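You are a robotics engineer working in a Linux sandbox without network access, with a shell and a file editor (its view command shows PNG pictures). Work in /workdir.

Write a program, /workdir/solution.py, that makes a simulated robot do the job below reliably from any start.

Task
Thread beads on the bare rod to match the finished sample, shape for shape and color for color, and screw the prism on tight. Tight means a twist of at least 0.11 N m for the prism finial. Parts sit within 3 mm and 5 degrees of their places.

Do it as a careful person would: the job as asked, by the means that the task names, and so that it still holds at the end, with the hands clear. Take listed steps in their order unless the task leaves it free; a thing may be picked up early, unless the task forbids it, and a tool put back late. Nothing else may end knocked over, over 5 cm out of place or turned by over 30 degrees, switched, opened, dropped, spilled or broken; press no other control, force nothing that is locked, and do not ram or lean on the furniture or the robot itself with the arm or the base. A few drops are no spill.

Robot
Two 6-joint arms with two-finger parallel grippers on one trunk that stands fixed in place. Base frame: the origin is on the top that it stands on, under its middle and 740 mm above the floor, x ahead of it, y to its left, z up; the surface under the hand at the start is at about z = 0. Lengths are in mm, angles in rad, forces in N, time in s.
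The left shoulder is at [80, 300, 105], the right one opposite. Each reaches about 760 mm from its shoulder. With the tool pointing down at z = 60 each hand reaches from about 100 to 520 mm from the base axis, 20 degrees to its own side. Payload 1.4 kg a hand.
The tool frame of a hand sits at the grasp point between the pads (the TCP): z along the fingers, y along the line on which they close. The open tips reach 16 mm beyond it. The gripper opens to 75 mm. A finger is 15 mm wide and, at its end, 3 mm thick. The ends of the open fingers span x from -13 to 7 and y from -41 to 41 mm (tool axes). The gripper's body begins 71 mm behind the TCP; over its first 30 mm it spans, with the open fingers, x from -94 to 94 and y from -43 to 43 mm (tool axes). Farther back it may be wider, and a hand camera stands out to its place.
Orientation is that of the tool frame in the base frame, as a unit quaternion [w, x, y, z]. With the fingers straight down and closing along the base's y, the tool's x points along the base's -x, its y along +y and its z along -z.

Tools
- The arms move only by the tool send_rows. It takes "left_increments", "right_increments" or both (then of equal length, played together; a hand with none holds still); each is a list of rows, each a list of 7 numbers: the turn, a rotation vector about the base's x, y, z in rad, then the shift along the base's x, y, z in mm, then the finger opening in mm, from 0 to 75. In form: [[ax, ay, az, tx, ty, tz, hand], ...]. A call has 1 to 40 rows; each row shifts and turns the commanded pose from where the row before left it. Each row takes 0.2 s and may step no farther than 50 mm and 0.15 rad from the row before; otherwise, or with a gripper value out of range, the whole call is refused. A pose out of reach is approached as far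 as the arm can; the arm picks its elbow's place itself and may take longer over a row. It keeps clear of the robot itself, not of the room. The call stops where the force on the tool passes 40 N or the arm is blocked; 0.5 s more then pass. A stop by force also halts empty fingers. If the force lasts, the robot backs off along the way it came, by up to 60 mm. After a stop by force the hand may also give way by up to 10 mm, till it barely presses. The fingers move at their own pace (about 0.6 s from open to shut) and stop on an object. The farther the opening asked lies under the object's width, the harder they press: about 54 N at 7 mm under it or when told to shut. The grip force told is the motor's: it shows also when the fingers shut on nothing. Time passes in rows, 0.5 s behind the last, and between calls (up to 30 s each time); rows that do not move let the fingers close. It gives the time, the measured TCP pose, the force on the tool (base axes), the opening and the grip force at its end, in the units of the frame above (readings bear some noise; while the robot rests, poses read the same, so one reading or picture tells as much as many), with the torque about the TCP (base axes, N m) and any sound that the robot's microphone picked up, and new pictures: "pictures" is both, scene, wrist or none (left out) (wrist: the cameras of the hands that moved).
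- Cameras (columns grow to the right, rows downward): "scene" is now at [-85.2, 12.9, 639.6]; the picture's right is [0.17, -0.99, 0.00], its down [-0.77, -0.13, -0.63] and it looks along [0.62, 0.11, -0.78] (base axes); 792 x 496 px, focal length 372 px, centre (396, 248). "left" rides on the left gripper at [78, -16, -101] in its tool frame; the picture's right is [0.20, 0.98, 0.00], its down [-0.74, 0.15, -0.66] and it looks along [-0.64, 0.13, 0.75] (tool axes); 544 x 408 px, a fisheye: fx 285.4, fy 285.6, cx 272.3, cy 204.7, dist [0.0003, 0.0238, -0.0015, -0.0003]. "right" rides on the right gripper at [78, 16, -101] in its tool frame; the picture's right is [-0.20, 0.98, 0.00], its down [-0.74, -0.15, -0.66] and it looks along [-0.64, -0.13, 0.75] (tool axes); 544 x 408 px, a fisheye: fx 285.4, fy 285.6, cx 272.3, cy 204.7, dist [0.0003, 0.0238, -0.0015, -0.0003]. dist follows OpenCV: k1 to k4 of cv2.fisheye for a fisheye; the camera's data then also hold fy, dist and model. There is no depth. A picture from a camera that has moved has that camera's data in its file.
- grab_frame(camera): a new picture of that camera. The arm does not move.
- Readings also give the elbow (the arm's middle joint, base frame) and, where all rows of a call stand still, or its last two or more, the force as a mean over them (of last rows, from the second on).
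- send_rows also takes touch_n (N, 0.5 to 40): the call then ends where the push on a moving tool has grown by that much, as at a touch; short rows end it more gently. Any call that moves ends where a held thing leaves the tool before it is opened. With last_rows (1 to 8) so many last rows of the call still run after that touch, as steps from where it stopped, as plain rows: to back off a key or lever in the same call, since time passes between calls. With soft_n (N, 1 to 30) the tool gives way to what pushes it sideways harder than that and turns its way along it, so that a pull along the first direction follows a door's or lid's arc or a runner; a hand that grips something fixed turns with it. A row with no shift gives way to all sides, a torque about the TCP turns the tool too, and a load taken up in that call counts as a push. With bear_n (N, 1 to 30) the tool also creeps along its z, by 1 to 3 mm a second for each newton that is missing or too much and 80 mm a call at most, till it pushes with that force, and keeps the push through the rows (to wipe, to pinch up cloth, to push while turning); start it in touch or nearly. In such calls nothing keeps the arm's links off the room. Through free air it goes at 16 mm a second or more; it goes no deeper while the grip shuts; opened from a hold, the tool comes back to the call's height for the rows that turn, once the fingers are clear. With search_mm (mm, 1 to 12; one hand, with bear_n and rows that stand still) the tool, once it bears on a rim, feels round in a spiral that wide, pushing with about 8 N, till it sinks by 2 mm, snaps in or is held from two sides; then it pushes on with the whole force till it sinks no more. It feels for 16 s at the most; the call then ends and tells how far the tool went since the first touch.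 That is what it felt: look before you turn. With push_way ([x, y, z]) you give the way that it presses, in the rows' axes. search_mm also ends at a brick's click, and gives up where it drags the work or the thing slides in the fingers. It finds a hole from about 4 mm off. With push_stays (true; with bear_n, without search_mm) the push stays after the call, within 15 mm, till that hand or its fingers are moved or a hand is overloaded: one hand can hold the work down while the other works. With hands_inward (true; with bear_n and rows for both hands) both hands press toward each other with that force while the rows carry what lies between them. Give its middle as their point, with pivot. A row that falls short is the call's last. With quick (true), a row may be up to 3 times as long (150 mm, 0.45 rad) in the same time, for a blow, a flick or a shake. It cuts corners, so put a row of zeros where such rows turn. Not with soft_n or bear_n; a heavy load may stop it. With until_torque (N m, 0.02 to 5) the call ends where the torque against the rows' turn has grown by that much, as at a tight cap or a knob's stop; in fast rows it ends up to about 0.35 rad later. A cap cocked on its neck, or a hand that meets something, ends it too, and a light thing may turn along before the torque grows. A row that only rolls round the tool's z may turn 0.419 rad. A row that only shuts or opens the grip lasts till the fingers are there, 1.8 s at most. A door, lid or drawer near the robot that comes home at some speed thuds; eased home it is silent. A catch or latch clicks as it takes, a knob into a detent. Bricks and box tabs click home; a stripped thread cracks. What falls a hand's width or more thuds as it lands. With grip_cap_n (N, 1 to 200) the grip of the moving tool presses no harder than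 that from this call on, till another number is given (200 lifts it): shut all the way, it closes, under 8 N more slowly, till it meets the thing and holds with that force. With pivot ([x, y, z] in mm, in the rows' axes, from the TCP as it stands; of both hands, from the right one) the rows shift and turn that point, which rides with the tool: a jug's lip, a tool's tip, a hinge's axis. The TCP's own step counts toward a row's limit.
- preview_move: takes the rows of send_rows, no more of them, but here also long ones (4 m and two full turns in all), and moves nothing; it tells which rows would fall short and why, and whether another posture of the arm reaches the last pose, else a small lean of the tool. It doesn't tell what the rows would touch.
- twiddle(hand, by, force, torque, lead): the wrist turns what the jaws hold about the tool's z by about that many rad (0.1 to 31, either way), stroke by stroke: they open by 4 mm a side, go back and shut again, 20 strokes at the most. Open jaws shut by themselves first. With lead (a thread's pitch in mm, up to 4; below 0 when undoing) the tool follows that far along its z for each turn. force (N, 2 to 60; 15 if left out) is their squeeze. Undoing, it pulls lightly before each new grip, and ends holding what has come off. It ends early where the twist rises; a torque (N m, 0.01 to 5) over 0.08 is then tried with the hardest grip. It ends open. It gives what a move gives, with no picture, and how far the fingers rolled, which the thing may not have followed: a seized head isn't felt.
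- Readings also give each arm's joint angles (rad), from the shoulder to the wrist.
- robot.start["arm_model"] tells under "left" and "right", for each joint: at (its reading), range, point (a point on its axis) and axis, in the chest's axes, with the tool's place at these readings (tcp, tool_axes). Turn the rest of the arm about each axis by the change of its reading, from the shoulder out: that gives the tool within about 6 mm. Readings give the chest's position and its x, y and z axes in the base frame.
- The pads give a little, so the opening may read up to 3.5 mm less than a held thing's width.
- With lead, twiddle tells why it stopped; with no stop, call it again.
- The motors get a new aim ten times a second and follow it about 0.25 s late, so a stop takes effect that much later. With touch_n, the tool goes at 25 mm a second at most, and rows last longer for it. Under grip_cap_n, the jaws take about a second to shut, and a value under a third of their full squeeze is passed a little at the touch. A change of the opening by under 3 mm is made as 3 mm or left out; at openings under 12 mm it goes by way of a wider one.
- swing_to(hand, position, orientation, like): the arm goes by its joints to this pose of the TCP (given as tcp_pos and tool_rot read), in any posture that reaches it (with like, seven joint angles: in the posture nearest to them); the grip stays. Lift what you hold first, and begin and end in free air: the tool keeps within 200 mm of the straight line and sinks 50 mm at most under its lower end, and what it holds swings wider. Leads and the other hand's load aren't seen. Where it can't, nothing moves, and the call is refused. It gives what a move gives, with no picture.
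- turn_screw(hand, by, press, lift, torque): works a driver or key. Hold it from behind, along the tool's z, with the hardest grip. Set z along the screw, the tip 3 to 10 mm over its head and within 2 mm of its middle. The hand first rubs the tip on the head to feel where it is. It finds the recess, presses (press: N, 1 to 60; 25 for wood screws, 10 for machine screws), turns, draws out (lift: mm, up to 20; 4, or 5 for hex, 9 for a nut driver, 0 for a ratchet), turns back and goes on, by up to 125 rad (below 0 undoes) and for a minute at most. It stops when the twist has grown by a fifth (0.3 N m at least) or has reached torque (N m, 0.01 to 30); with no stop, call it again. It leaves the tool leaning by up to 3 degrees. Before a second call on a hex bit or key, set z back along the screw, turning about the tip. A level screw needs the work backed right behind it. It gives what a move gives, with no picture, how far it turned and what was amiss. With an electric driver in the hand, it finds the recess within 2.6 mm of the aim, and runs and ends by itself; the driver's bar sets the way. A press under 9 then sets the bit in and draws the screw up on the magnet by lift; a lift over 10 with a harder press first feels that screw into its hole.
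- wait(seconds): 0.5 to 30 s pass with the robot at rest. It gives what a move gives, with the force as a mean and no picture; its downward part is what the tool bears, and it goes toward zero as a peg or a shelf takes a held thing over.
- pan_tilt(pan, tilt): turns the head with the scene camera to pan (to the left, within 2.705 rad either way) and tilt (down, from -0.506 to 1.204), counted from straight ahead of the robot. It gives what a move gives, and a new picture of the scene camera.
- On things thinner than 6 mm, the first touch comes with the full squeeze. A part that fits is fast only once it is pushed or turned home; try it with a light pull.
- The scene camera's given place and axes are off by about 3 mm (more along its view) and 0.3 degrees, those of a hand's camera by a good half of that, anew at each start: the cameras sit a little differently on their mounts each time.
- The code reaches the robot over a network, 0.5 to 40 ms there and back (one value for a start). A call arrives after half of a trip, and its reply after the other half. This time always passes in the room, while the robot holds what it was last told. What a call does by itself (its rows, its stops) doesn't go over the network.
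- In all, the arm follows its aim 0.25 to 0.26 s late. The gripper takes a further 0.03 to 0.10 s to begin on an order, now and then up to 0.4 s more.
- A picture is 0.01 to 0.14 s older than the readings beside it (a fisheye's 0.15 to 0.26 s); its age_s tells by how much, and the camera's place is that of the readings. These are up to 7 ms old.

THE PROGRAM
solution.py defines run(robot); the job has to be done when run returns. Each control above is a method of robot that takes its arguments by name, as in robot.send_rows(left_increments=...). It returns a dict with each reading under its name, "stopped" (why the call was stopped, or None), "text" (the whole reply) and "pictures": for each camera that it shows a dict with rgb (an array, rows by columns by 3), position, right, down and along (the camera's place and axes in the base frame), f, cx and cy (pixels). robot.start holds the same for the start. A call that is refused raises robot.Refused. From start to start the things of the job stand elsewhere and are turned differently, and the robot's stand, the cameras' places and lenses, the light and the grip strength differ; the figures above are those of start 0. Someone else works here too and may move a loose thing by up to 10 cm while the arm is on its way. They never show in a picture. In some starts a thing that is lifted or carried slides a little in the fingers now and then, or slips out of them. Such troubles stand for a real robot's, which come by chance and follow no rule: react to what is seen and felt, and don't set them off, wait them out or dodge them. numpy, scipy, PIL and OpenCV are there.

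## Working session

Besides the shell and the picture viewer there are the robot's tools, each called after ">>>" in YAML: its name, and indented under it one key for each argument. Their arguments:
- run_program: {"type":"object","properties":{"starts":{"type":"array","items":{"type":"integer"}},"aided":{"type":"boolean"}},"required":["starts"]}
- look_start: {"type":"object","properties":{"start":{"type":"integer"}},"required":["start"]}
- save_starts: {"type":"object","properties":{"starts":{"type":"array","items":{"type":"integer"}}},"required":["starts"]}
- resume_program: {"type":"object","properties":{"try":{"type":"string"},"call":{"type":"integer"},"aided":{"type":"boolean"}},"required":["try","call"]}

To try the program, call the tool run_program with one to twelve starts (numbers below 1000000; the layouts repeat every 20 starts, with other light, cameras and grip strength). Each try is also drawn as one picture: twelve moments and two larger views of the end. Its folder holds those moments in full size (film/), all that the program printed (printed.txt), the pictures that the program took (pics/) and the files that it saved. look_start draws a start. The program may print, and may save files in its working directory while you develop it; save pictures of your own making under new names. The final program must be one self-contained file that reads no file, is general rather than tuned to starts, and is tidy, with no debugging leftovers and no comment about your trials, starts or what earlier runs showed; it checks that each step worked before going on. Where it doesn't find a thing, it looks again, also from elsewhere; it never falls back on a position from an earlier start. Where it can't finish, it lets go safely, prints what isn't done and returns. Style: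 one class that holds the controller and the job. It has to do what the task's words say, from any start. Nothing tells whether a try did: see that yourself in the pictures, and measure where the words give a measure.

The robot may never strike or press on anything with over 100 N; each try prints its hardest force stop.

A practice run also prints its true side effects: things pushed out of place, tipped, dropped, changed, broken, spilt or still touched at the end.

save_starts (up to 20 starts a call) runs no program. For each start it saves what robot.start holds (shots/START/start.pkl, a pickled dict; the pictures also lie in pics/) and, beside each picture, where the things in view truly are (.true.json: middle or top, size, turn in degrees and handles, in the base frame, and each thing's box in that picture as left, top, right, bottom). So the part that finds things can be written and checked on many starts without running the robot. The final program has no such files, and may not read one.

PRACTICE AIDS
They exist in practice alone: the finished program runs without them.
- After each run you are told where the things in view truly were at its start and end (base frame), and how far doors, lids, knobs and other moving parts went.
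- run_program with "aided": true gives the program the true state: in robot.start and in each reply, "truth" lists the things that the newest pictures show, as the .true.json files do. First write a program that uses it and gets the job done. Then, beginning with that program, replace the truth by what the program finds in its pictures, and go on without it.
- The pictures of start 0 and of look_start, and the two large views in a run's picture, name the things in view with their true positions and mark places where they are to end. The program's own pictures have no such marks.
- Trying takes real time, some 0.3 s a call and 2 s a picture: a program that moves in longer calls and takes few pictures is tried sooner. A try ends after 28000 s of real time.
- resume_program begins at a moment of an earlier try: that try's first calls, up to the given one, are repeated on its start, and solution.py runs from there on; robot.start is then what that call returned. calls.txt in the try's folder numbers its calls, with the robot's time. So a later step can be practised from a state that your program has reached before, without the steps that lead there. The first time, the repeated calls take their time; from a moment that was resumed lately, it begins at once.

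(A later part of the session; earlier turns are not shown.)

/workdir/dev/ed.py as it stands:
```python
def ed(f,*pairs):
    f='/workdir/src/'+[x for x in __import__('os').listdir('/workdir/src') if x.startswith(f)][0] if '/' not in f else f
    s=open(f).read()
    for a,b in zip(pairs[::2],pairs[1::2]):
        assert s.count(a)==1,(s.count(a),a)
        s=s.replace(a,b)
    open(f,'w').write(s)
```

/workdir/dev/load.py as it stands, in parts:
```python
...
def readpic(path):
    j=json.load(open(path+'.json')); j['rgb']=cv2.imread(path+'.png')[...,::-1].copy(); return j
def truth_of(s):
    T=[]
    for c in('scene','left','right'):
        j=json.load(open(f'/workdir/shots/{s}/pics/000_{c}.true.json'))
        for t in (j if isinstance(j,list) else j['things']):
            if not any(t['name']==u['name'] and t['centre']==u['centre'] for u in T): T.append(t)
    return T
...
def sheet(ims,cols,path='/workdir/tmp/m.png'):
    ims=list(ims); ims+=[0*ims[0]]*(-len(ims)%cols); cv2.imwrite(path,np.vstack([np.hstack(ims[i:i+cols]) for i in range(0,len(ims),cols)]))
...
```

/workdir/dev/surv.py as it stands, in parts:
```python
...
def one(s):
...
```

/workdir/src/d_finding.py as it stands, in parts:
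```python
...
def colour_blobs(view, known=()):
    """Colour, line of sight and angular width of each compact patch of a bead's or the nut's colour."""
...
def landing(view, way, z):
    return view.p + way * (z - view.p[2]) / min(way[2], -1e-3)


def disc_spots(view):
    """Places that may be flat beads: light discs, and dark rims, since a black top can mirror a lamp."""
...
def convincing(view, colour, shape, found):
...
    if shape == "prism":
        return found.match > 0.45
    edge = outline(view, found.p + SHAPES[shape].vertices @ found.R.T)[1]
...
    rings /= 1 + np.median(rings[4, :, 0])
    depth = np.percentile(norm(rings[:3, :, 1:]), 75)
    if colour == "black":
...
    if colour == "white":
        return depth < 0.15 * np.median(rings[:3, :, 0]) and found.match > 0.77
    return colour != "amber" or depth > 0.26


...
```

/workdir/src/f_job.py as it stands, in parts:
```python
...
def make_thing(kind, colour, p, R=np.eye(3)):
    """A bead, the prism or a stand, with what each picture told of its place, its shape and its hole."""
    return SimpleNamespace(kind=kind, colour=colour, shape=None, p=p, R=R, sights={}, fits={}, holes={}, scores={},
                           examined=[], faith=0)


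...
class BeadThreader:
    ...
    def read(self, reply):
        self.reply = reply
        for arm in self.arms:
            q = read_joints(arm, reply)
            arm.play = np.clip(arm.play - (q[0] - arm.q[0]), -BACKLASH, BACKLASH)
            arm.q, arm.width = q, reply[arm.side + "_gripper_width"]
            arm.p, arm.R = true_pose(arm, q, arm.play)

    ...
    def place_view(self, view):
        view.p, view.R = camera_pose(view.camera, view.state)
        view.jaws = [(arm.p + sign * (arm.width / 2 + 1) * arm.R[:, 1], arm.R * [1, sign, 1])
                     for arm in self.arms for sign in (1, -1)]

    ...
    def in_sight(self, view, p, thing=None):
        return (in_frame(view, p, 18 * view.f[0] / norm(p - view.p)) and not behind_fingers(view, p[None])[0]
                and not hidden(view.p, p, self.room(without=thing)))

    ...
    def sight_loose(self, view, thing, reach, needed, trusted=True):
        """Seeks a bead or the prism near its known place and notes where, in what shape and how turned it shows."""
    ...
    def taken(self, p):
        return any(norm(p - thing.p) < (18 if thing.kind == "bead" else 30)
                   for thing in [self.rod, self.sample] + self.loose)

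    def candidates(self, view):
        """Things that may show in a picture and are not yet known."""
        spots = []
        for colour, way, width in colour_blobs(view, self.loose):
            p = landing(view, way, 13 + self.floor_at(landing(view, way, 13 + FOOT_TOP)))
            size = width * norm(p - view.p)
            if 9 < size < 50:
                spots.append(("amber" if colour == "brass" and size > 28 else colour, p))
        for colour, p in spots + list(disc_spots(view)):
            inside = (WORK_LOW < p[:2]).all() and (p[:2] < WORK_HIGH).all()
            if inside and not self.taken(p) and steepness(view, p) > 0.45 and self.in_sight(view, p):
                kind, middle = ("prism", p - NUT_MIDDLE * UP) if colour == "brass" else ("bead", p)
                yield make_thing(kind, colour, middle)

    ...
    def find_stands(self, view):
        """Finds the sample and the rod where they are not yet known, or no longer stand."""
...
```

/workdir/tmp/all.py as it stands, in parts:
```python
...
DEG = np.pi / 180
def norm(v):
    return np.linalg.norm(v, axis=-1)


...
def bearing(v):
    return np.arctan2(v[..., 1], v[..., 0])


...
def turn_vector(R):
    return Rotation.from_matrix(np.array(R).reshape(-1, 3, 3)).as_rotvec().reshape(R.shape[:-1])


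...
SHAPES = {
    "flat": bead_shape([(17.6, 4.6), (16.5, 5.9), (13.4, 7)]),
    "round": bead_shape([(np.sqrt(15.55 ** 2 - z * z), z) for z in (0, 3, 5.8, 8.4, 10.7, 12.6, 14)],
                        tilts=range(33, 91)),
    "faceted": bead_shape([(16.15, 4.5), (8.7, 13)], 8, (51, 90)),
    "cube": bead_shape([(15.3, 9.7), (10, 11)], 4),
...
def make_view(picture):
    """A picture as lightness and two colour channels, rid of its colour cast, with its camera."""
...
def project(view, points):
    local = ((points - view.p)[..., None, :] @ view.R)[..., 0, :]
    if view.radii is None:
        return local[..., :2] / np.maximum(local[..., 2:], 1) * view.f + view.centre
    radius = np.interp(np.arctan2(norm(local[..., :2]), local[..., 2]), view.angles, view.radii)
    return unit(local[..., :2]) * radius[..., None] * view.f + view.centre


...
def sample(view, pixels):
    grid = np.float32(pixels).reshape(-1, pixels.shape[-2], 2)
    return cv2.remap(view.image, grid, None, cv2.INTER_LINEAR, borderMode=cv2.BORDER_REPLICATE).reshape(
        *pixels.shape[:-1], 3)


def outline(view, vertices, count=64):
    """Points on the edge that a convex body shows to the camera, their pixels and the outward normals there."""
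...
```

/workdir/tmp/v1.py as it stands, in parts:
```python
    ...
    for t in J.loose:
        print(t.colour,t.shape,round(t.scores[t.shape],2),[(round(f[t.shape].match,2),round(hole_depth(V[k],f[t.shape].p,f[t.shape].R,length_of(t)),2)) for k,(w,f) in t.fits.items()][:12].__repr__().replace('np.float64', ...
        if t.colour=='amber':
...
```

View /workdir/tmp/m.png

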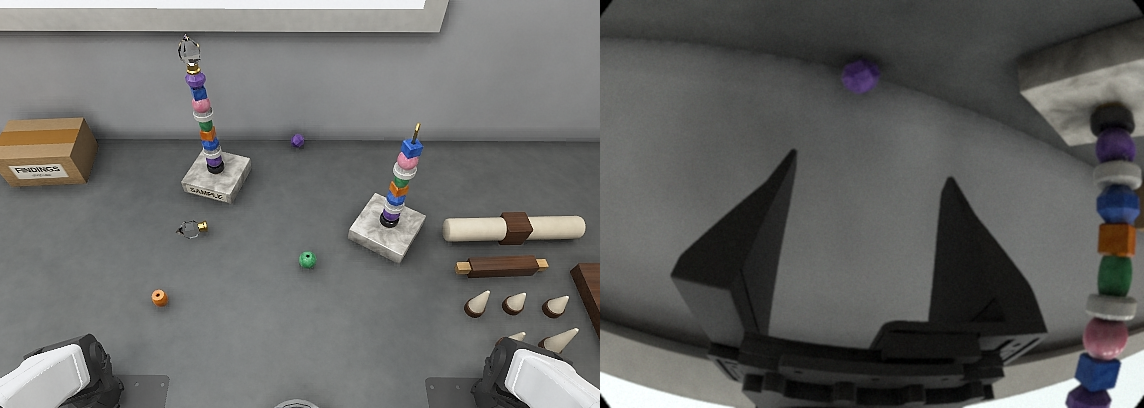

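```bash
cd /workdir && python3 - <<'E'
exec(open('/workdir/dev/ed.py').read())
ed('f_','''            size = width * norm(p - view.p)
            if 9 < size < 50:
                spots.append(("amber" if colour == "brass" and size > 28 else colour, p))
''','''            if 9 < width * norm(p - view.p) < {"brass": 28, "amber": 42}.get(colour, 50):
                spots.append((colour, p))
''')
E
cat > tmp/why3.py <<'E'
exec(open('/workdir/dev/surv.py').read().split("if __name__")[0])
R=pickle.load(open('/workdir/tmp/surv.pkl','rb'))
S=[r[0] for r in R if any(o[0]=='extra amber' and abs(o[1][1])>300 for o in r[1])]
ims=[]
for s in S+[516,504,583,525,518]:
    o=one(s)[1]; print(s,[(a,p.round()) for a,p,_ in o]); ims+=[x[2] for x in o if 'green' not in x[0]]
st=pickle.load(open(f'/workdir/shots/504/start.pkl','rb'))
j=BeadThreader(SimpleNamespace(start=st,Refused=Refused))
v=make_view(st['pictures']['scene']); v.camera,v.key=j.head,'scene'; v.state=np.r_[v.p,turn_vector(v.R)]; j.place_view(v); j.find_stands(v)
for c,p in disc_spots(v):
    if norm(p-[293,-295,7])<30:
        t=make_thing('bead',c,p); print(c,p,j.taken(p),j.in_sight(v,p),j.sight_loose(v,t,8,.7),t.p)
sheet(ims,12)
E
python3 tmp/why3.py | sed 's/np.float64//g; s/array//g'; cat dev/drops.py; cat dev/fake.py | head -30
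```

```text
549 [('extra amber', ([ 340., -394.,   12.]))]
574 [('extra amber', ([564., 417.,  18.])), ('extra amber', ([277., 191.,  13.])), ('extra green', ([358., -64.,  14.]))]
634 [('extra amber', ([552., 421.,  11.])), ('extra amber', ([270., 193.,  13.])), ('extra green', ([351., -64.,  14.]))]
516 [('miss barrel jade bead', ([472., -55.,  13.])), ('extra green', ([ 400., -114.,   14.]))]
504 [('miss flat moonstone bead', ([ 293., -295.,    7.]))]
583 [('miss flat onyx bead', ([ 297., -125.,    7.])), ('extra amber', ([331.,  40.,  13.])), ('extra white', ([649., 313.,  18.]))]
525 [('miss prism finial', ([370., 206.,  17.])), ('extra green', ([305., -16.,  14.]))]
518 [('miss round amethyst bead', ([503., 378.,  14.])), ('miss prism finial', ([398.,  78.,  17.])), ('extra green', ([412.,  -8.,  14.]))]
white [ 300. -294.    9.] False True True [ 296.05 -291.79    7.  ]
def drops():
    D=[]
    for run,last in(('019_start26',240),('019_start28',400),('019_start35',270)):
        for l in open(f'/workdir/runs/{run}/out.txt'):
            if ' DROP ' in l: D.append(SimpleNamespace(run=run,ns=[int(l[1:l.index(']')])],t=None,last=last))
            if ' VIEW ' in l: D[-1].ns.append(int(l[1:l.index(']')])); D[-1].t=eval(l[l.index('{'):])
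    return [d for d in D if d.t and (d.ns[0]<d.last or d.t['tilt'])]
exec(open('/workdir/dev/load.py').read())
class Fake:
    class Refused(Exception): pass
    def __init__(s,n):
        s.start=pickle.load(open(f'/workdir/shots/{n}/start.pkl','rb')); s.o=dict(s.start,stopped=None,text=''); s.A={h:make_arm(s.start,h) for h in('left','right')}; s.n=0
    def send_rows(s,**k):
        s.o=dict(s.o); s.n+=1
        for h,a in s.A.items():
            if h+'_increments' in k:
                p,R=tool_reading(s.o,h)
                for r in k[h+'_increments']:
                    assert norm(np.array(r[:3]))<=.15 and norm(np.array(r[3:6]))<=50,r
                    p=p+r[3:6]; R=turn(r[:3])@R; s.o['t']+=.2
                x,y,z,w=Rotation.from_matrix(R).as_quat(); q=ideal_joints(a,p,R)*a.signs+UPRIGHT_READING
                s.o.update({h+'_tcp_pos':p,h+'_tool_rot':[w,x,y,z],h+'_joint angles':np.insert(q,2,0),h+'_gripper_width':r[6] or 28})
        return s.o
    def wait(s,**k): return s.o
    def pan_tilt(s,**k): return s.o
    def grab_frame(s,camera): return s.start
    def preview_move(s,**k): return dict(text='')
```

View /workdir/tmp/m.png

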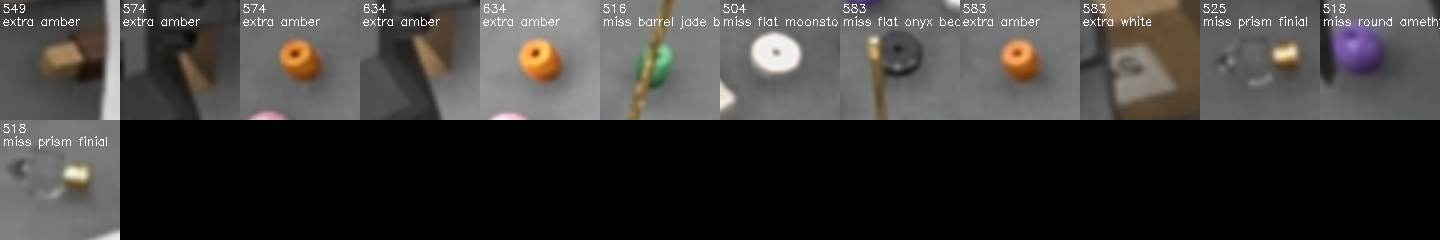

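```bash
cd /workdir && cat > tmp/why4.py <<'E'
exec(open('/workdir/dev/load.py').read())
import multiprocessing as mp
def one(s):
    st=pickle.load(open(f'/workdir/shots/{s}/start.pkl','rb'))
    j=BeadThreader(SimpleNamespace(start=st,Refused=Refused))
    v=make_view(st['pictures']['scene']); v.camera,v.key=j.head,'scene'; v.state=np.r_[v.p,turn_vector(v.R)]; j.place_view(v)
    if not j.find_stands(v): return []
    T=truth_of(s); out=[]
    for t in j.candidates(v):
        if t.colour not in('white','amber'): continue
        if j.sight_loose(v,t,8,.65):
            f=t.fits['scene'][1][t.shape]
            edge = outline(v, f.p + SHAPES[t.shape].vertices @ f.R.T)[1]
            rings = sample(v, edge.mean(0) + np.multiply.outer([0.35, 0.55, 0.75, 0.9, 1.6], edge - edge.mean(0)))
            rings /= 1 + np.median(rings[4, :, 0])
            depth = np.percentile(norm(rings[:3, :, 1:]), 75); ins=np.median(rings[:3,:,0])
            true=any(norm(t.p-x['centre'])<25 and 'bead' in x['name'] for x in T) or (t.colour=='amber' and 0<t.p[1]<260 and t.p[0]<360)
            out.append((s,t.colour,true,f.match,depth,ins,depth/ins,*t.p[:2]))
    return out
with mp.Pool(2) as P: R=sum(P.map(one,sorted(map(int,os.listdir('/workdir/shots'))),4),[])
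for c in('white','amber'):
    A=np.array([r[3:7] for r in R if r[1]==c and r[2]]); print(c,len(A)); print(np.percentile(A,[0,1,5,50,95,99,100],axis=0).T)
    for r in R:
        if r[1]==c and (not r[2] and r[3]>.7 or r[0]==504): print('  ',r[0],r[2],np.array(r[3:]))
E
export OMP_NUM_THREADS=1 OPENBLAS_NUM_THREADS=1; python3 tmp/why4.py
```

```text
white 325
[[0.74 0.86 0.93 0.98 0.99 1.   1.  ]
 [0.   0.   0.01 0.02 0.07 0.25 0.31]
 [1.37 1.44 1.65 2.13 2.39 2.46 2.57]
 [0.   0.   0.   0.01 0.03 0.17 0.22]]
   503 False [  0.72   0.09   1.61   0.06 641.68 315.88]
   504 True [   0.99    0.05    2.26    0.02  296.05 -291.79]
   504 True [  0.98   0.01   1.86   0.01  96.52 155.38]
   529 False [  0.73   0.11   1.55   0.07 586.68 417.94]
   563 False [  0.74   0.09   1.66   0.06 630.81 310.05]
   583 False [  0.77   0.14   1.65   0.09 649.07 312.74]
amber 318
[[0.69 0.79 0.86 0.97 0.99 1.   1.  ]
 [0.39 0.45 0.53 0.72 0.95 1.01 1.09]
 [0.83 0.9  0.95 1.16 1.41 1.44 1.46]
 [0.29 0.35 0.41 0.63 0.85 0.91 0.95]]
   2 False [   0.73    0.18    1.58    0.12  309.37 -402.17]
   3 False [   0.71    0.16    1.41    0.12  247.57 -604.43]
   11 False [   0.76    0.17    1.52    0.11  304.2  -394.13]
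   13 False [   0.75    0.2     1.71    0.11  308.77 -403.31]
   14 False [   0.71    0.17    1.5     0.12  268.71 -354.52]
   504 True [  0.97   0.69   1.06   0.65 328.44  38.38]
   504 True [  0.96   0.62   1.35   0.46 306.95 112.41]
   506 False [   0.71    0.16    1.41    0.12  319.92 -352.42]
   506 False [   0.74    0.17    1.51    0.11  324.74 -419.07]
   507 False [   0.72    0.17    1.55    0.11  264.95 -350.32]
   508 False [   0.73    0.18    1.37    0.13  317.13 -419.72]
   511 False [   0.73    0.17    1.45    0.12  303.56 -402.27]
   512 False [   0.74    0.18    1.5     0.12  218.18 -558.48]
   516 False [   0.77    0.17    1.54    0.11  306.05 -395.54]
   519 False [   0.74    0.18    1.47    0.12  315.03 -403.59]
   522 False [   0.73    0.18    1.52    0.12  313.03 -410.25]
   532 False [   0.76    0.18    1.63    0.11  215.89 -571.38]
   532 False [   0.72    0.17    1.54    0.11  140.84 -538.69]
   532 False [   0.72    0.17    1.42    0.12  140.44 -608.16]
   538 False [   0.72    0.19    1.67    0.12  311.14 -369.34]
   546 False [   0.74    0.16    1.22    0.13  247.21 -380.41]
   547 False [   0.71    0.16    1.48    0.11  259.56 -347.4 ]
   549 False [   0.82    0.55    1.61    0.34  340.15 -393.81]
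   560 False [   0.71    0.19    1.62    0.12  267.03 -356.34]
   560 False [   0.71    0.19    1.62    0.12  266.97 -356.43]
   563 False [   0.74    0.17    1.48    0.11  229.96 -543.43]
   572 False [   0.75    0.18    1.62    0.11  212.98 -568.4 ]
   572 False [   0.7     0.17    1.55    0.11  138.27 -536.67]
   574 False [  0.77   0.43   1.1    0.39 564.2  416.7 ]
   582 False [   0.74    0.17    1.5     0.11  307.98 -405.35]
   586 False [   0.72    0.17    1.43    0.12  318.61 -417.79]
   587 False [   0.72    0.19    1.57    0.12  259.21 -355.44]
   588 False [   0.73    0.15    1.35    0.11  237.49 -386.83]
   590 False [   0.73    0.17    1.55    0.11  260.75 -349.04]
   595 False [   0.76    0.18    1.6     0.11  310.27 -406.02]
   595 False [   0.76    0.18    1.61    0.11  310.21 -406.11]
   602 False [   0.73    0.18    1.55    0.12  312.3  -399.87]
   606 False [   0.75    0.19    1.61    0.12  313.66 -415.24]
   607 False [   0.72    0.18    1.62    0.11  261.67 -355.28]
   608 False [   0.73    0.17    1.56    0.11  310.88 -348.87]
   608 False [   0.72    0.19    1.57    0.12  315.91 -415.46]
   609 False [   0.72    0.15    1.19    0.13  195.54 -510.29]
   611 False [   0.71    0.17    1.43    0.12  306.96 -410.95]
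   613 False [   0.74    0.18    1.51    0.12  306.95 -411.78]
   616 False [   0.71    0.18    1.49    0.12  317.38 -401.68]
   620 False [   0.71    0.19    1.56    0.12  265.15 -349.41]
   622 False [   0.73    0.19    1.59    0.12  308.58 -405.05]
   628 False [   0.72    0.18    1.63    0.11  301.18 -347.31]
   628 False [   0.73    0.18    1.63    0.11  305.83 -412.86]
   630 False [   0.74    0.19    1.66    0.11  259.54 -343.53]
   631 False [   0.74    0.17    1.43    0.12  315.54 -398.72]
   633 False [   0.73    0.17    1.46    0.12  316.19 -408.4 ]
   634 False [  0.9    0.43   0.85   0.5  551.69 421.27]
   635 False [   0.74    0.18    1.59    0.11  314.32 -404.16]
   636 False [   0.73    0.17    1.58    0.11  319.86 -403.75]
   638 False [   0.77    0.21    1.9     0.11  312.57 -365.38]
   638 False [   0.72    0.17    1.61    0.11  238.81 -334.28]
```

```bash
cd /workdir && python3 - <<'E'
exec(open('/workdir/dev/ed.py').read())
ed('f_','''            if 9 < width * norm(p - view.p) < {"brass": 28, "amber": 42}.get(colour, 50):
''','''            if 11 < width * norm(p - view.p) < (28 if colour == "brass" else 48):
''')
ed('d_','''depth < 0.15 * np.median(rings[:3, :, 0]) and''','''depth < 0.2 and''')
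E
cat >> tmp/why3.py <<'E'
for s,p in((549,[340,-394,12]),(574,[564,417,18]),(634,[552,421,11]),(525,[370,206,17]),(518,[398,78,17]),(9,[134,51,17]),(594,[97,73,17])):
    v=make_view(readpic(f'shots/{s}/pics/000_scene')); v.key=0
    print(s,[(c,round(wd*norm(p-v.p))) for c,w,wd in colour_blobs(v) if norm(landing(v,w,13)-p)<40])
    if s in(518,9,525):
        c=project(v,np.array(p,float)+[0,-22,0]).round().astype(int); I=v.image[c[1]-9:c[1]+9,c[0]-1]
        print(np.c_[I[:,0],norm(I[:,1:]),bearing(I[:,1:])/DEG].round().T)
E
python3 tmp/why3.py | sed 's/np.float64//g; s/array//g'
```

```text
549 [('extra amber', ([ 340., -394.,   12.]))]
574 [('extra amber', ([564., 417.,  18.])), ('extra amber', ([277., 191.,  13.])), ('extra green', ([358., -64.,  14.]))]
634 [('extra amber', ([552., 421.,  11.])), ('extra amber', ([270., 193.,  13.])), ('extra green', ([351., -64.,  14.]))]
516 [('miss barrel jade bead', ([472., -55.,  13.])), ('extra green', ([ 400., -114.,   14.]))]
504 [('miss flat moonstone bead', ([ 293., -295.,    7.]))]
583 [('miss flat onyx bead', ([ 297., -125.,    7.])), ('extra amber', ([331.,  40.,  13.])), ('extra white', ([649., 313.,  18.]))]
525 [('miss prism finial', ([370., 206.,  17.])), ('extra green', ([305., -16.,  14.]))]
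518 [('miss round amethyst bead', ([503., 378.,  14.])), ('miss prism finial', ([398.,  78.,  17.])), ('extra green', ([412.,  -8.,  14.]))]
white [ 300. -294.    9.] False True True [ 296.05 -291.79    7.  ]
549 [('amber', 42)]
574 [('amber', 32)]
634 [('amber', 36)]
525 [('amber', 16)]
[[ 100.   99.   95.   99.  141.  195.  211.  168.  102.   65.   60.   68.   72.   77.   84.   88.   88.   90.]
 [   0.    4.   12.   24.   35.   39.   40.   46.   45.   33.   17.    7.    2.    0.    0.    0.    1.    1.]
 [  11.   29.   36.   39.   40.   42.   43.   38.   35.   33.   33.   36.   47.   51.   35. -156. -145. -143.]]
518 []
[[ 123.  123.  121.  116.  123.  152.  167.  169.  133.   93.   79.   80.   82.   87.   94.  102.  108.  111.]
 [   1.    1.    3.   10.   19.   24.   24.   22.   22.   21.   16.   11.    6.    2.    1.    1.    1.    1.]
 [-156.  156.   57.   46.   46.   48.   50.   53.   51.   46.   43.   41.   41.   49.  103.  152.  169.  175.]]
9 []
[[ 151.  148.  146.  144.  139.  129.  139.  194.  213.  225.  219.  187.  142.  109.   94.  100.  114.  122.]
 [   2.    2.    1.    0.    6.   18.   32.   38.   34.   29.   33.   44.   50.   44.   31.   17.    7.    1.]
 [-144. -154. -164.  109.   45.   45.   47.   48.   50.   49.   47.   45.   43.   42.   41.   39.   34.   32.]]
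594 []
```

```bash
cd /workdir; ls; ls src dev runs | head -150; wc -l src/*; md5sum solution.py final_v3.py; diff -r src src_bak51
```

```text
__pycache__
dev
final_v1.py
final_v2.py
final_v3.py
pics
runs
shots
solution.py
src
src_bak30
src_bak32
src_bak35
src_bak39
src_bak40
src_bak42
src_bak51
start0
tmp
dev:
an2.py
an2b.py
an2c.py
an2d.py
black.py
cal.py
cam.py
cr.py
drops.py
e1.py
e2.py
e3.py
e4.py
e5.py
e6.py
e7.py
e8.py
ed.py
exp2.py
exp_base.py
fake.py
fit0.py
foot.py
hooks.py
hooks_base.py
hooks_hold.py
hooks_normal.py
hooks_undo.py
kin.py
lag.py
lg.py
load.py
mk.sh
mont.py
moves.py
p1.py
path.py
sc.py
side.py
sights.py
slips.py
surv.py
tr.py
tw.py
tw2.py
tw3.py
z_dev.py

runs:
002_start4
003_start0
004_start0
004_start1
004_start13
004_start9
005_start0
006_start0
007_start0
008_start0
009_start0
010_start0
011_start0
012_start0
013_start0
014_start0
014_start13
015_start0
015_start10
015_start11
015_start5
016_start0
016_start13
017_start0
017_start1
017_start13
018_start22
018_start27
018_start29
018_start38
019_start24
019_start26
019_start28
019_start35
020_start0
020_start13
020_start2
020_start3
020_start4
020_start6
020_start7
020_start8
021_start4
022_start21
022_start23
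022_start25
022_start30
022_start31
022_start36
022_start37
022_start47
023_start10
024_start16
025_start16
026_start16
027_start16
028_start25
028_start30
028_start32
028_start33
028_start34
028_start36
028_start39
028_start51
029_start25
030_start30
030_start32
030_start36
030_start39
030_start42
030_start46
030_start48
030_start51
031_start30
032_start40
032_start41
032_start43
032_start44
032_start49
032_start55
032_start57
032_start58
032_start62
032_start67
032_start68
032_start71
033_start102
033_start107
033_start45
033_start50
033_start52
033_start53
033_start54
033_start56
033_start59
033_start66
033_start82
033_start87
034_start102
034_start107
  219 src/a_geometry.py
  157 src/b_outline.py
  115 src/c_paths.py
  252 src/d_finding.py
   73 src/e_calibration.py
  488 src/f_job.py
  616 src/g_handling.py
 1920 total
a8f3aebf689ef892785c16625b219eab  solution.py
a8f3aebf689ef892785c16625b219eab  final_v3.py
diff -r src/b_outline.py src_bak51/b_outline.py
41c41
<     cast = np.median(grey / grey.mean(1, keepdims=True), axis=0) if len(grey) else np.ones(3, np.float32)
---
>     cast = np.median(grey / grey.mean(1, keepdims=True), axis=0) if len(grey) else 1
46,47c46,47
<     return SimpleNamespace(image=np.minimum(rgb / cast, 255 / cast.max()) @ OPPONENT, p=p, R=R, jaws=[],
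<                            angles=angles, radii=radii, f=np.array([picture["f"], picture.get("fy", picture["f"])]),
---
>     return SimpleNamespace(image=(rgb / cast) @ OPPONENT, p=p, R=R, angles=angles, radii=radii, jaws=[],
>                            f=np.array([picture["f"], picture.get("fy", picture["f"])]),
diff -r src/d_finding.py src_bak51/d_finding.py
39,40c39,40
<     brass, amber = masks.pop("brass"), masks["amber"]
<     masks["amber"] = amber | cv2.morphologyEx(np.uint8(brass), cv2.MORPH_CLOSE, np.ones((7, 7)))
---
>     brass = masks.pop("brass")
>     masks["amber"] |= brass
52c52
<                 nut = colour == "amber" and brass[labels == i].sum() > 1.5 * amber[labels == i].sum()
---
>                 nut = colour == "amber" and brass[labels == i].mean() > 0.6
61c61
<     """Places that may be flat beads: light discs, and dark rims, since a black top can mirror a lamp."""
---
>     """Places on the table that are lighter or darker all round than their surroundings, as flat beads are."""
65,69c65,69
<     rings = np.array([[np.roll(light, np.round(way * r / 2).astype(int), (0, 1))
<                        for way in yawed(np.arange(16) * np.pi / 8)[:, :2, 0]] for r in (6, 14, 16.5, 19, 28)])
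<     steps, even = np.tanh((rings[:4] - rings[4]) / 0.22), np.abs(rings[4] - np.median(rings[4], axis=0)) < 0.2
<     for colour, scores in (("white", steps[:2].mean(0)), ("black", -steps[1:].min(0) * even)):
<         for cell in peaks(cv2.blur(scores.mean(0) * (plain & in_frame(view, grid)), (3, 3)), 0.5, 21, 8):
---
>     core, inner, outer = (np.array([np.roll(light, np.round(way * r / 2).astype(int), (0, 1))
>                                     for way in yawed(np.arange(16) * np.pi / 8)[:, :2, 0]]) for r in (6, 14, 28))
>     for colour, full in (("white", 0.3), ("black", -0.15)):
>         score = np.clip(np.r_[core - outer, inner - outer] / full, -1, 1).mean(0) * (plain & in_frame(view, grid))
>         for cell in peaks(cv2.blur(score, (5, 5)), 0.5, 21, 6):
108c108
<     """Whether a fit is close enough for a new thing, given the depth of its colour and the darkness of its rim."""
---
>     """Whether a fit is close enough for a new thing, given the depth of colour and the darkness inside it."""
112,114c112,114
<     rings = sample(view, edge.mean(0) + np.multiply.outer([0.35, 0.55, 0.75, 0.9, 1.6], edge - edge.mean(0)))
<     rings /= 1 + np.median(rings[4, :, 0])
<     depth = np.percentile(norm(rings[:3, :, 1:]), 75)
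---
>     rings = sample(view, edge.mean(0) + np.multiply.outer([0.35, 0.55, 0.75, 1.6], edge - edge.mean(0)))
>     inside = rings[:3] / (1 + np.median(rings[3, :, 0]))
>     depth = np.percentile(norm(inside[..., 1:]), 75)
116c116
<         return depth < 0.2 and found.match > 0.15 + np.median(rings[3, :, 0])
---
>         return depth < 0.2 and found.match > 0.15 + np.median(inside[..., 0])
diff -r src/f_job.py src_bak51/f_job.py
328c328
<             if 11 < width * norm(p - view.p) < (28 if colour == "brass" else 48):
---
>             if 11 < width * norm(p - view.p) < (28 if colour == "brass" else 42):
```

```bash
cd /workdir; cat src/a_*.py src/c_*.py
```

```text
"""Threads beads on a bare rod to match a finished sample and screws the prism finial on tight.

Lengths are in mm, angles in rad. A thing's own z runs along its hole.
"""
from functools import lru_cache
from types import SimpleNamespace

import cv2
import numpy as np
from scipy.optimize import linear_sum_assignment
from scipy.spatial.transform import Rotation

# ---------------------------------------------------------------- geometry

UP = np.array([0.0, 0.0, 1.0])
LEVEL = np.array([1.0, 1.0, 0.0])
DEG = np.pi / 180


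def norm(v):
    return np.linalg.norm(v, axis=-1)


def unit(v):
    return v / (norm(v)[..., None] + 1e-12)


def wrap(angle, period=2 * np.pi):
    return (angle + period / 2) % period - period / 2


def bearing(v):
    return np.arctan2(v[..., 1], v[..., 0])


def apply(R, v):
    return (R @ np.asarray(v, float)[..., None])[..., 0]


def inverse(R):
    return np.swapaxes(R, -1, -2)


def turn(vector):
    vector = np.array(vector, float)
    return Rotation.from_rotvec(vector.reshape(-1, 3)).as_matrix().reshape(*vector.shape, 3)


def turn_vector(R):
    return Rotation.from_matrix(np.array(R).reshape(-1, 3, 3)).as_rotvec().reshape(R.shape[:-1])


def difference(pose, start):
    """The turn and the shift that lead from one pose (p, R) to another."""
    return np.r_[turn_vector(pose[1] @ start[1].T), pose[0] - start[0]]


def yawed(angle):
    return turn(np.multiply.outer(angle, UP))


def pitched(angle):
    return turn(np.multiply.outer(angle, [0, 1, 0]))


def attitude(heading, lean):
    """Tool axes with level jaws: lean 0 points down, a positive lean points out along the heading."""
    return yawed(heading) @ pitched(np.pi - lean)


def combinations(*values):
    return [grid.ravel() for grid in np.meshgrid(*values, indexing="ij")]


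def interpolate(at, along, values):
    return np.stack([np.interp(at, along, column) for column in values.T], -1)


# ---------------------------------------------------------------- the arms

AXES = np.eye(3)[[2, 1, 1, 1, 0, 2]]
LINKS = np.array([[20, 0, 105], [0, 0, 264], [-60, 0, 245], [0, 0, 74], [0, 0, 0], [44, 0, 166.3]])
READINGS = [0, 1, 3, 4, 5, 6]
UPRIGHT_READING = np.array([0, 0, 0, 0, np.pi / 2, 0])
BACKLASH, MOST_SKEW = 0.00225, 0.15
STIFFNESS = np.array([80e3, 80e3, 80e3, 10e3, 10e3, 10e3])

# What parts an arm's true pose from its readings: joint offsets (6), shift (3) and tilt (2) of the frame that it
# works in, shift (3) and turn (3) of its camera on the mount, and sag under its own weight (7).
ERROR_MEAN = np.r_[np.zeros(6), 3, 0, -2, 0, -0.013, np.zeros(6), 0.0005, 0.002, 0.005, 0.01, 0.003, 0.002, 0.001]
ERROR_SPREAD = np.r_[0.015, 0.02, 0.025, 0.06, 0.04, 0.09, 7, 5, 5, 0.008, 0.014, 2, 2, 2, 0.003, 0.003, 0.003,
                     0.0004, 0.0015, 0.002, 0.005, 0.002, 0.001, 0.002]
HEAD_ERROR_SPREAD = np.array([3, 3, 5, 0.005, 0.005, 0.005])


def picture_pose(picture):
    u, _, v = np.linalg.svd(np.array([picture["right"], picture["down"], picture["along"]], float).T)
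    return np.array(picture["position"], float), u @ v


def tool_reading(reply, side):
    w, x, y, z = reply[side + "_tool_rot"]
    return np.array(reply[side + "_tcp_pos"], float), Rotation.from_quat([x, y, z, w]).as_matrix()


def make_arm(start, side):
    """An arm's model and state. Its command is its aim plus a lead that makes up for the soft joints."""
    model = start["arm_model"][side]
    mirror = np.sign(model["axis"][0][2])
    signs = np.array([mirror, 1, 1, 1, mirror, mirror])
    limits = np.sort(signs * (np.array(model["range"])[READINGS].T - UPRIGHT_READING), axis=0)
    p, R = tool_reading(start, side)
    eye, axes = picture_pose(start["pictures"][side])
    return SimpleNamespace(
        side=side, signs=signs, base=LEVEL * np.add(model["point"][0], start["chest position"]),
        low=np.maximum(limits[0] + 0.04, [-1.9, -1.0, 0.45, -2, -1.35, -3]),
        high=np.minimum(limits[1] - 0.04, [1.9, 2, 2.7, 2, 1.35, 3]),
        eye=R.T @ (eye - p), eye_axes=R.T @ axes, errors=ERROR_MEAN.copy(),
        parked=np.array([0.35 * np.sign(p[1]), -0.62, 1.65, 0.6, 0, 0]),
        q=np.zeros(6), play=0.0, aim=(p, R), command=(p, R), lead=np.zeros(6),
        opening=75.0, width=75.0, load=None, failed=[])


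def chain(arm, q):
    """The points of the joints and the TCP, the joints' axes and the tool's axes, as the robot reads them."""
    turns = turn(q[..., None] * AXES)
    R, points, axes = np.eye(3), [arm.base + 0 * q[..., :3]], []
    for i in range(6):
        R = R @ turns[..., i, :, :]
        axes.append(R @ AXES[i])
        points.append(points[-1] + R @ LINKS[i])
    return np.stack(points, -2), np.stack(axes, -2), R


def sag(e, points, axes, R):
    """How far each joint gives under the arm's weight without its reading showing it."""
    middles = np.concatenate([(points[..., 1:4, :] + points[..., 2:5, :]) / 2,
                              points[..., 6:, :] + (R @ [-44, 0, -113])[..., None, :]], -2)
    weights = np.array([13.7, 9.8, 4.5, 9.8]) * (np.arange(6)[:, None] <= [1, 2, 3, 5])
    torque = np.cross(weights @ middles - weights.sum(1)[:, None] * points[..., :6, :], axes)[..., 2] / 1000
    torque[..., 5] = np.cross(R[..., 0], axes[..., 5, :])[..., 2]
    return torque * np.r_[0, e[17:21], e[23]] + np.tanh(torque / 0.1) * np.r_[0, 0, 0, e[21:23], 0]


def skew(e, points, axes):
    """The joints' share in the shift and tilt of the arm's frame; the shift mostly makes up for the wrist's offset."""
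    tcp, tilt = points[..., 6:, :], np.r_[e[9:11], 0]
    shift = e[6:9] + e[3] * np.array([210, 0, -45]) + np.cross(tilt, tcp - points[..., :1, :])
    wanted = np.concatenate([shift, 0 * shift + 1000 * tilt], -1)
    J = np.concatenate([np.cross(axes, tcp - points[..., :6, :]), 1000 * axes], -1)
    shares = (J @ np.linalg.solve(inverse(J) @ J + np.eye(6), inverse(wanted)))[..., 0]
    return shares / np.maximum(1, np.abs(shares).max(-1, keepdims=True) / MOST_SKEW)


def deflection(arm, q):
    """How far the joints truly stand from their readings."""
    points, axes, R = chain(arm, q)
    return arm.errors[:6] + sag(arm.errors, points, axes, R) + skew(arm.errors, points, axes)


def true_chain(arm, q, play=0.0):
    points, _, R = chain(arm, q + deflection(arm, q) + np.multiply.outer(play, np.eye(6)[0]))
    return points, R


def true_pose(arm, q, play=0.0):
    points, R = true_chain(arm, q, play)
    return points[..., 6, :], R


def eye_pose(arm, q, play=0.0):
    p, R = true_pose(arm, q, play)
    return p + R @ (arm.eye + arm.errors[11:14]), R @ turn(arm.errors[14:17]) @ arm.eye_axes


def ideal_joints(arm, p, R):
    wrist = p - R @ LINKS[5] - arm.base
    swing = bearing(wrist)
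    M = yawed(-swing) @ R
    pitch = np.arctan2(-M[..., 2, 2], M[..., 0, 2]) + np.pi / 2
    out = norm(wrist[..., :2]) - LINKS[0, 0] - LINKS[3, 2] * np.sin(pitch)
    up = wrist[..., 2] - LINKS[0, 2] - LINKS[3, 2] * np.cos(pitch)
    upper, fore = norm(LINKS[1:3])
    bend = np.arccos(np.clip((out ** 2 + up ** 2 - upper ** 2 - fore ** 2) / (2 * upper * fore), -1, 1))
    shoulder = np.arctan2(out, up) - np.arctan2(fore * np.sin(bend), upper + fore * np.cos(bend))
    elbow = bend - np.arctan2(LINKS[2, 0], LINKS[2, 2])
    return np.stack([swing, shoulder, elbow, pitch - shoulder - elbow, -np.arcsin(np.clip(M[..., 1, 2], -1, 1)),
                     np.arctan2(M[..., 1, 0], M[..., 1, 1])], -1)


def solve(arm, p, R):
    """The readings at which the tool truly has this pose."""
    q = ideal = ideal_joints(arm, p, R)
    for gain in (1, 1, 0.6, 0.6, 0.6, 0.6):
        q = q + gain * (ideal - deflection(arm, q) - q)
    return q


def slack(arm, q):
    """How far the joints are from a limit, or the wrist from the first joint's axis; below 0 is out of reach."""
    pitch = np.cumsum(q[..., 1:4], -1)
    wrist = np.sin(pitch) @ LINKS[1:4, 2] + np.cos(pitch) @ LINKS[1:4, 0]
    return np.minimum(np.minimum(q - arm.low, arm.high - q).min(-1), (wrist - 70) / 200)


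def pressing(arm, q, force):
    """The command at which the soft joints, held at q, press on something with this force."""
    points, axes, _ = chain(arm, q)
    return q + np.cross(axes, points[6] - points[:6]) @ force / STIFFNESS


def read_joints(arm, reply):
    """The joint readings, sharpened by the finer reading of the TCP."""
    q = arm.signs * (np.array(reply[arm.side + "_joint angles"])[READINGS] - UPRIGHT_READING)
    points, axes, _ = chain(arm, q)
    J = np.cross(axes, points[6] - points[:6])
    return q + J @ np.linalg.solve(J.T @ J + 250 ** 2 * np.eye(3), tool_reading(reply, arm.side)[0] - points[6])


# ---------------------------------------------------------------- keeping clear of things

# Balls (x, y, z, radius) in the tool's axes; a finger's y counts from its pad.
FINGER_BALLS = np.array([[2, 1.5, 10, 5.5], [1, 2.5, 0, 7], [-10, 2.5, -2, 7], [-2, 5, -18, 11], [-23, 5, -18, 11],
                         [-8, 9, -46, 18], [-48, 9, -46, 22], [-4, 4, -66, 14]])
HAND_BALLS = np.array([[-19, 22, -86, 30], [-19, -22, -86, 30], [-67, 22, -86, 30], [-67, -22, -86, 30],
                       [-80, 26, -68, 16], [-80, -26, -68, 16],
                       [-44, 0, -125, 36], [10, 0, -125, 18], [50, 0, -118, 18], [86, 0, -110, 20]])
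# Each ball on the links: its place along the joints, how far it stands out along the fifth axis, its radius.
LINK_BALLS = np.array([[0.3, 0, 48], [1, 0, 55], [1.25, 0, 45], [1.5, 0, 45], [1.75, 0, 50], [2, 0, 68], [2.25, 0, 62],
                       [2.5, 0, 52], [2.75, 0, 52], [3, 0, 52], [4, 0, 56], [4, -72, 42]])
JOINT_LEVERS = np.array([400, 450, 350, 220, 170, 130])
MARGIN = 22


def block(p, top, radius=0.0, yaw=0.0, half=(0.0, 0.0)):
    """An obstacle: an upright box with rounded sides that stands on the table."""
    return [p[0], p[1], yaw, *half, radius, top]


def in_batches(function, values, size):
    return np.concatenate([function(batch) for batch in np.array_split(values, 1 + len(values) // size)])


def block_gaps(points, blocks):
    x, y, yaw, half_x, half_y, radius, top = np.float32(blocks).reshape(-1, 7).T
    points = np.float32(points)
    dx, dy, over = points[..., :1] - x, points[..., 1:2] - y, points[..., 2:3] - top
    side = np.sqrt(np.maximum(np.abs(dx * np.cos(yaw) + dy * np.sin(yaw)) - half_x, 0) ** 2
                   + np.maximum(np.abs(dy * np.cos(yaw) - dx * np.sin(yaw)) - half_y, 0) ** 2) - radius
    return np.sqrt((np.maximum(side, 0) ** 2 + np.maximum(over, 0) ** 2).min(-1, initial=1e6))


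def ball_gaps(balls, others):
    square = (balls[..., :3] ** 2).sum(-1)[..., None] + (others[..., :3] ** 2).sum(-1)[..., None, :]
    square = np.maximum(square - 2 * balls[..., :3] @ inverse(others[..., :3]), 0)
    return (np.sqrt(square) - others[..., None, :, 3]).min(-1, initial=1e3) - balls[..., 3]


def arm_balls(arm, q, width):
    """Balls (x, y, z, radius) that cover the arm: links, hand, camera, fingers, and last what it holds."""
    points, R = true_chain(arm, q)
    finger = FINGER_BALLS + [0, width / 2, 0, 0]
    hand = HAND_BALLS + np.outer(HAND_BALLS[:, 0] > 30, [0, arm.eye[1], 0, 0])
    load = [] if arm.load is None else [[*arm.load.p, arm.load.size]]
    tool = np.vstack([hand, finger, finger * [1, -1, 1, 1], *load])
    links = np.maximum(1 - np.abs(LINK_BALLS[:, :1] - np.arange(7)), 0) @ points
    links += LINK_BALLS[:, 1:2] * (R @ yawed(-q[..., 5]))[..., None, :, 0]
    centres = np.concatenate([links, points[..., 6:, :] + tool[:, :3] @ inverse(R)], -2)
    return np.concatenate([centres, 0 * centres[..., :1] + np.r_[LINK_BALLS[:, 2], tool[:, 3]][:, None]], -1)


def clearance(arm, q, room, width=None, tips_down=False):
    """The least gap between the arm and the table, the room's blocks, the other arm and itself."""
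    if q.size > 6 * 300:
        gaps = in_batches(lambda some: clearance(arm, some, room, width, tips_down), q.reshape(-1, 6), 200)
        return gaps.reshape(q.shape[:-1])
    balls = arm_balls(arm, q, arm.width if width is None else width)
    moving, hand = balls[..., 2:, :], balls[..., len(LINK_BALLS):, :]
    above = balls[..., 2:len(LINK_BALLS) + len(HAND_BALLS) if tips_down else None, :]
    return np.min([(block_gaps(moving, room.blocks) - moving[..., 3]).min(-1), (above[..., 2] - above[..., 3]).min(-1),
                   ball_gaps(moving, room.balls).min(-1) - 8, ball_gaps(hand, balls[..., :6, :]).min(-1)], axis=0)


def joint_line(start, goal, step=12):
    return np.linspace(start, goal, 2 + int(norm((goal - start) * JOINT_LEVERS) / step))


def find_path(arm, goal, room, random):
    """Postures from the present one to the goal with free, straight lines between them; None if none are found."""
    ends = np.array([arm.q, goal])
    end_gaps, least_slack = clearance(arm, ends, room), min(0, *slack(arm, ends)) - 0.05
    if end_gaps[1] < -3 or slack(arm, goal) < -0.03:
        return None

    def advance(a, b):
        q = joint_line(a, b)
        needed = np.minimum(MARGIN, (end_gaps - 3 + 0.12 * norm((q[:, None] - ends) * JOINT_LEVERS)).min(1))
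        free = (clearance(arm, q, room) >= needed) & (slack(arm, q) > least_slack)
        return b if free.all() else q[max(0, np.argmin(free) - 2)]

    def grow(tree, target):
        branch = tree[np.argmin(norm(([branch[-1] for branch in tree] - target) * JOINT_LEVERS))]
        tree.append(branch + [advance(branch[-1], target)])
        return tree[-1][-1]

    trees = [[[arm.q]], [[goal]]]
    for attempt in range(800):
        detour = min(1, attempt / 20) * random.normal([0, -0.3, -0.2, -0.3, 0, 0], 0.5)
        target = ends.T @ random.dirichlet([0.5, 0.5]) + detour
        reached = grow(trees[attempt % 2], target if attempt else goal)
        if grow(trees[1 - attempt % 2], reached) is reached:
            break
    else:
        return None
    corners = trees[0][-1] + trees[1][-1][::-1]
    path, rest = [arm.q], [q for a, b in zip(corners, corners[1:]) for q in joint_line(a, b, 100)[1:]]
    while rest:
        far = next((i for i in range(len(rest))[::-1] if advance(path[-1], rest[i]) is rest[i]), 0)
        path, rest = path + [rest[far]], rest[far + 1:]
    return path


def hidden(eyes, points, room, short=25):
    """Whether something in the room stands between eye and point, the last stretch before the point aside."""
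    way = eyes - points
    if way.size > 3 * 150:
        pairs = np.stack(np.broadcast_arrays(eyes, points), 1)
        return in_batches(lambda some: hidden(some[:, 0], some[:, 1], room, short), pairs, 100)
    steps = np.linspace(short, np.maximum(norm(way) - 35, short), 70, axis=-1)
    line = points[..., None, :] + steps[..., None] * unit(way)[..., None, :]
    line = np.concatenate([line, 0 * line[..., :1]], -1)
    return ((block_gaps(line, room.blocks) < 2) | (ball_gaps(line, room.balls) < 0)).any(-1)
```

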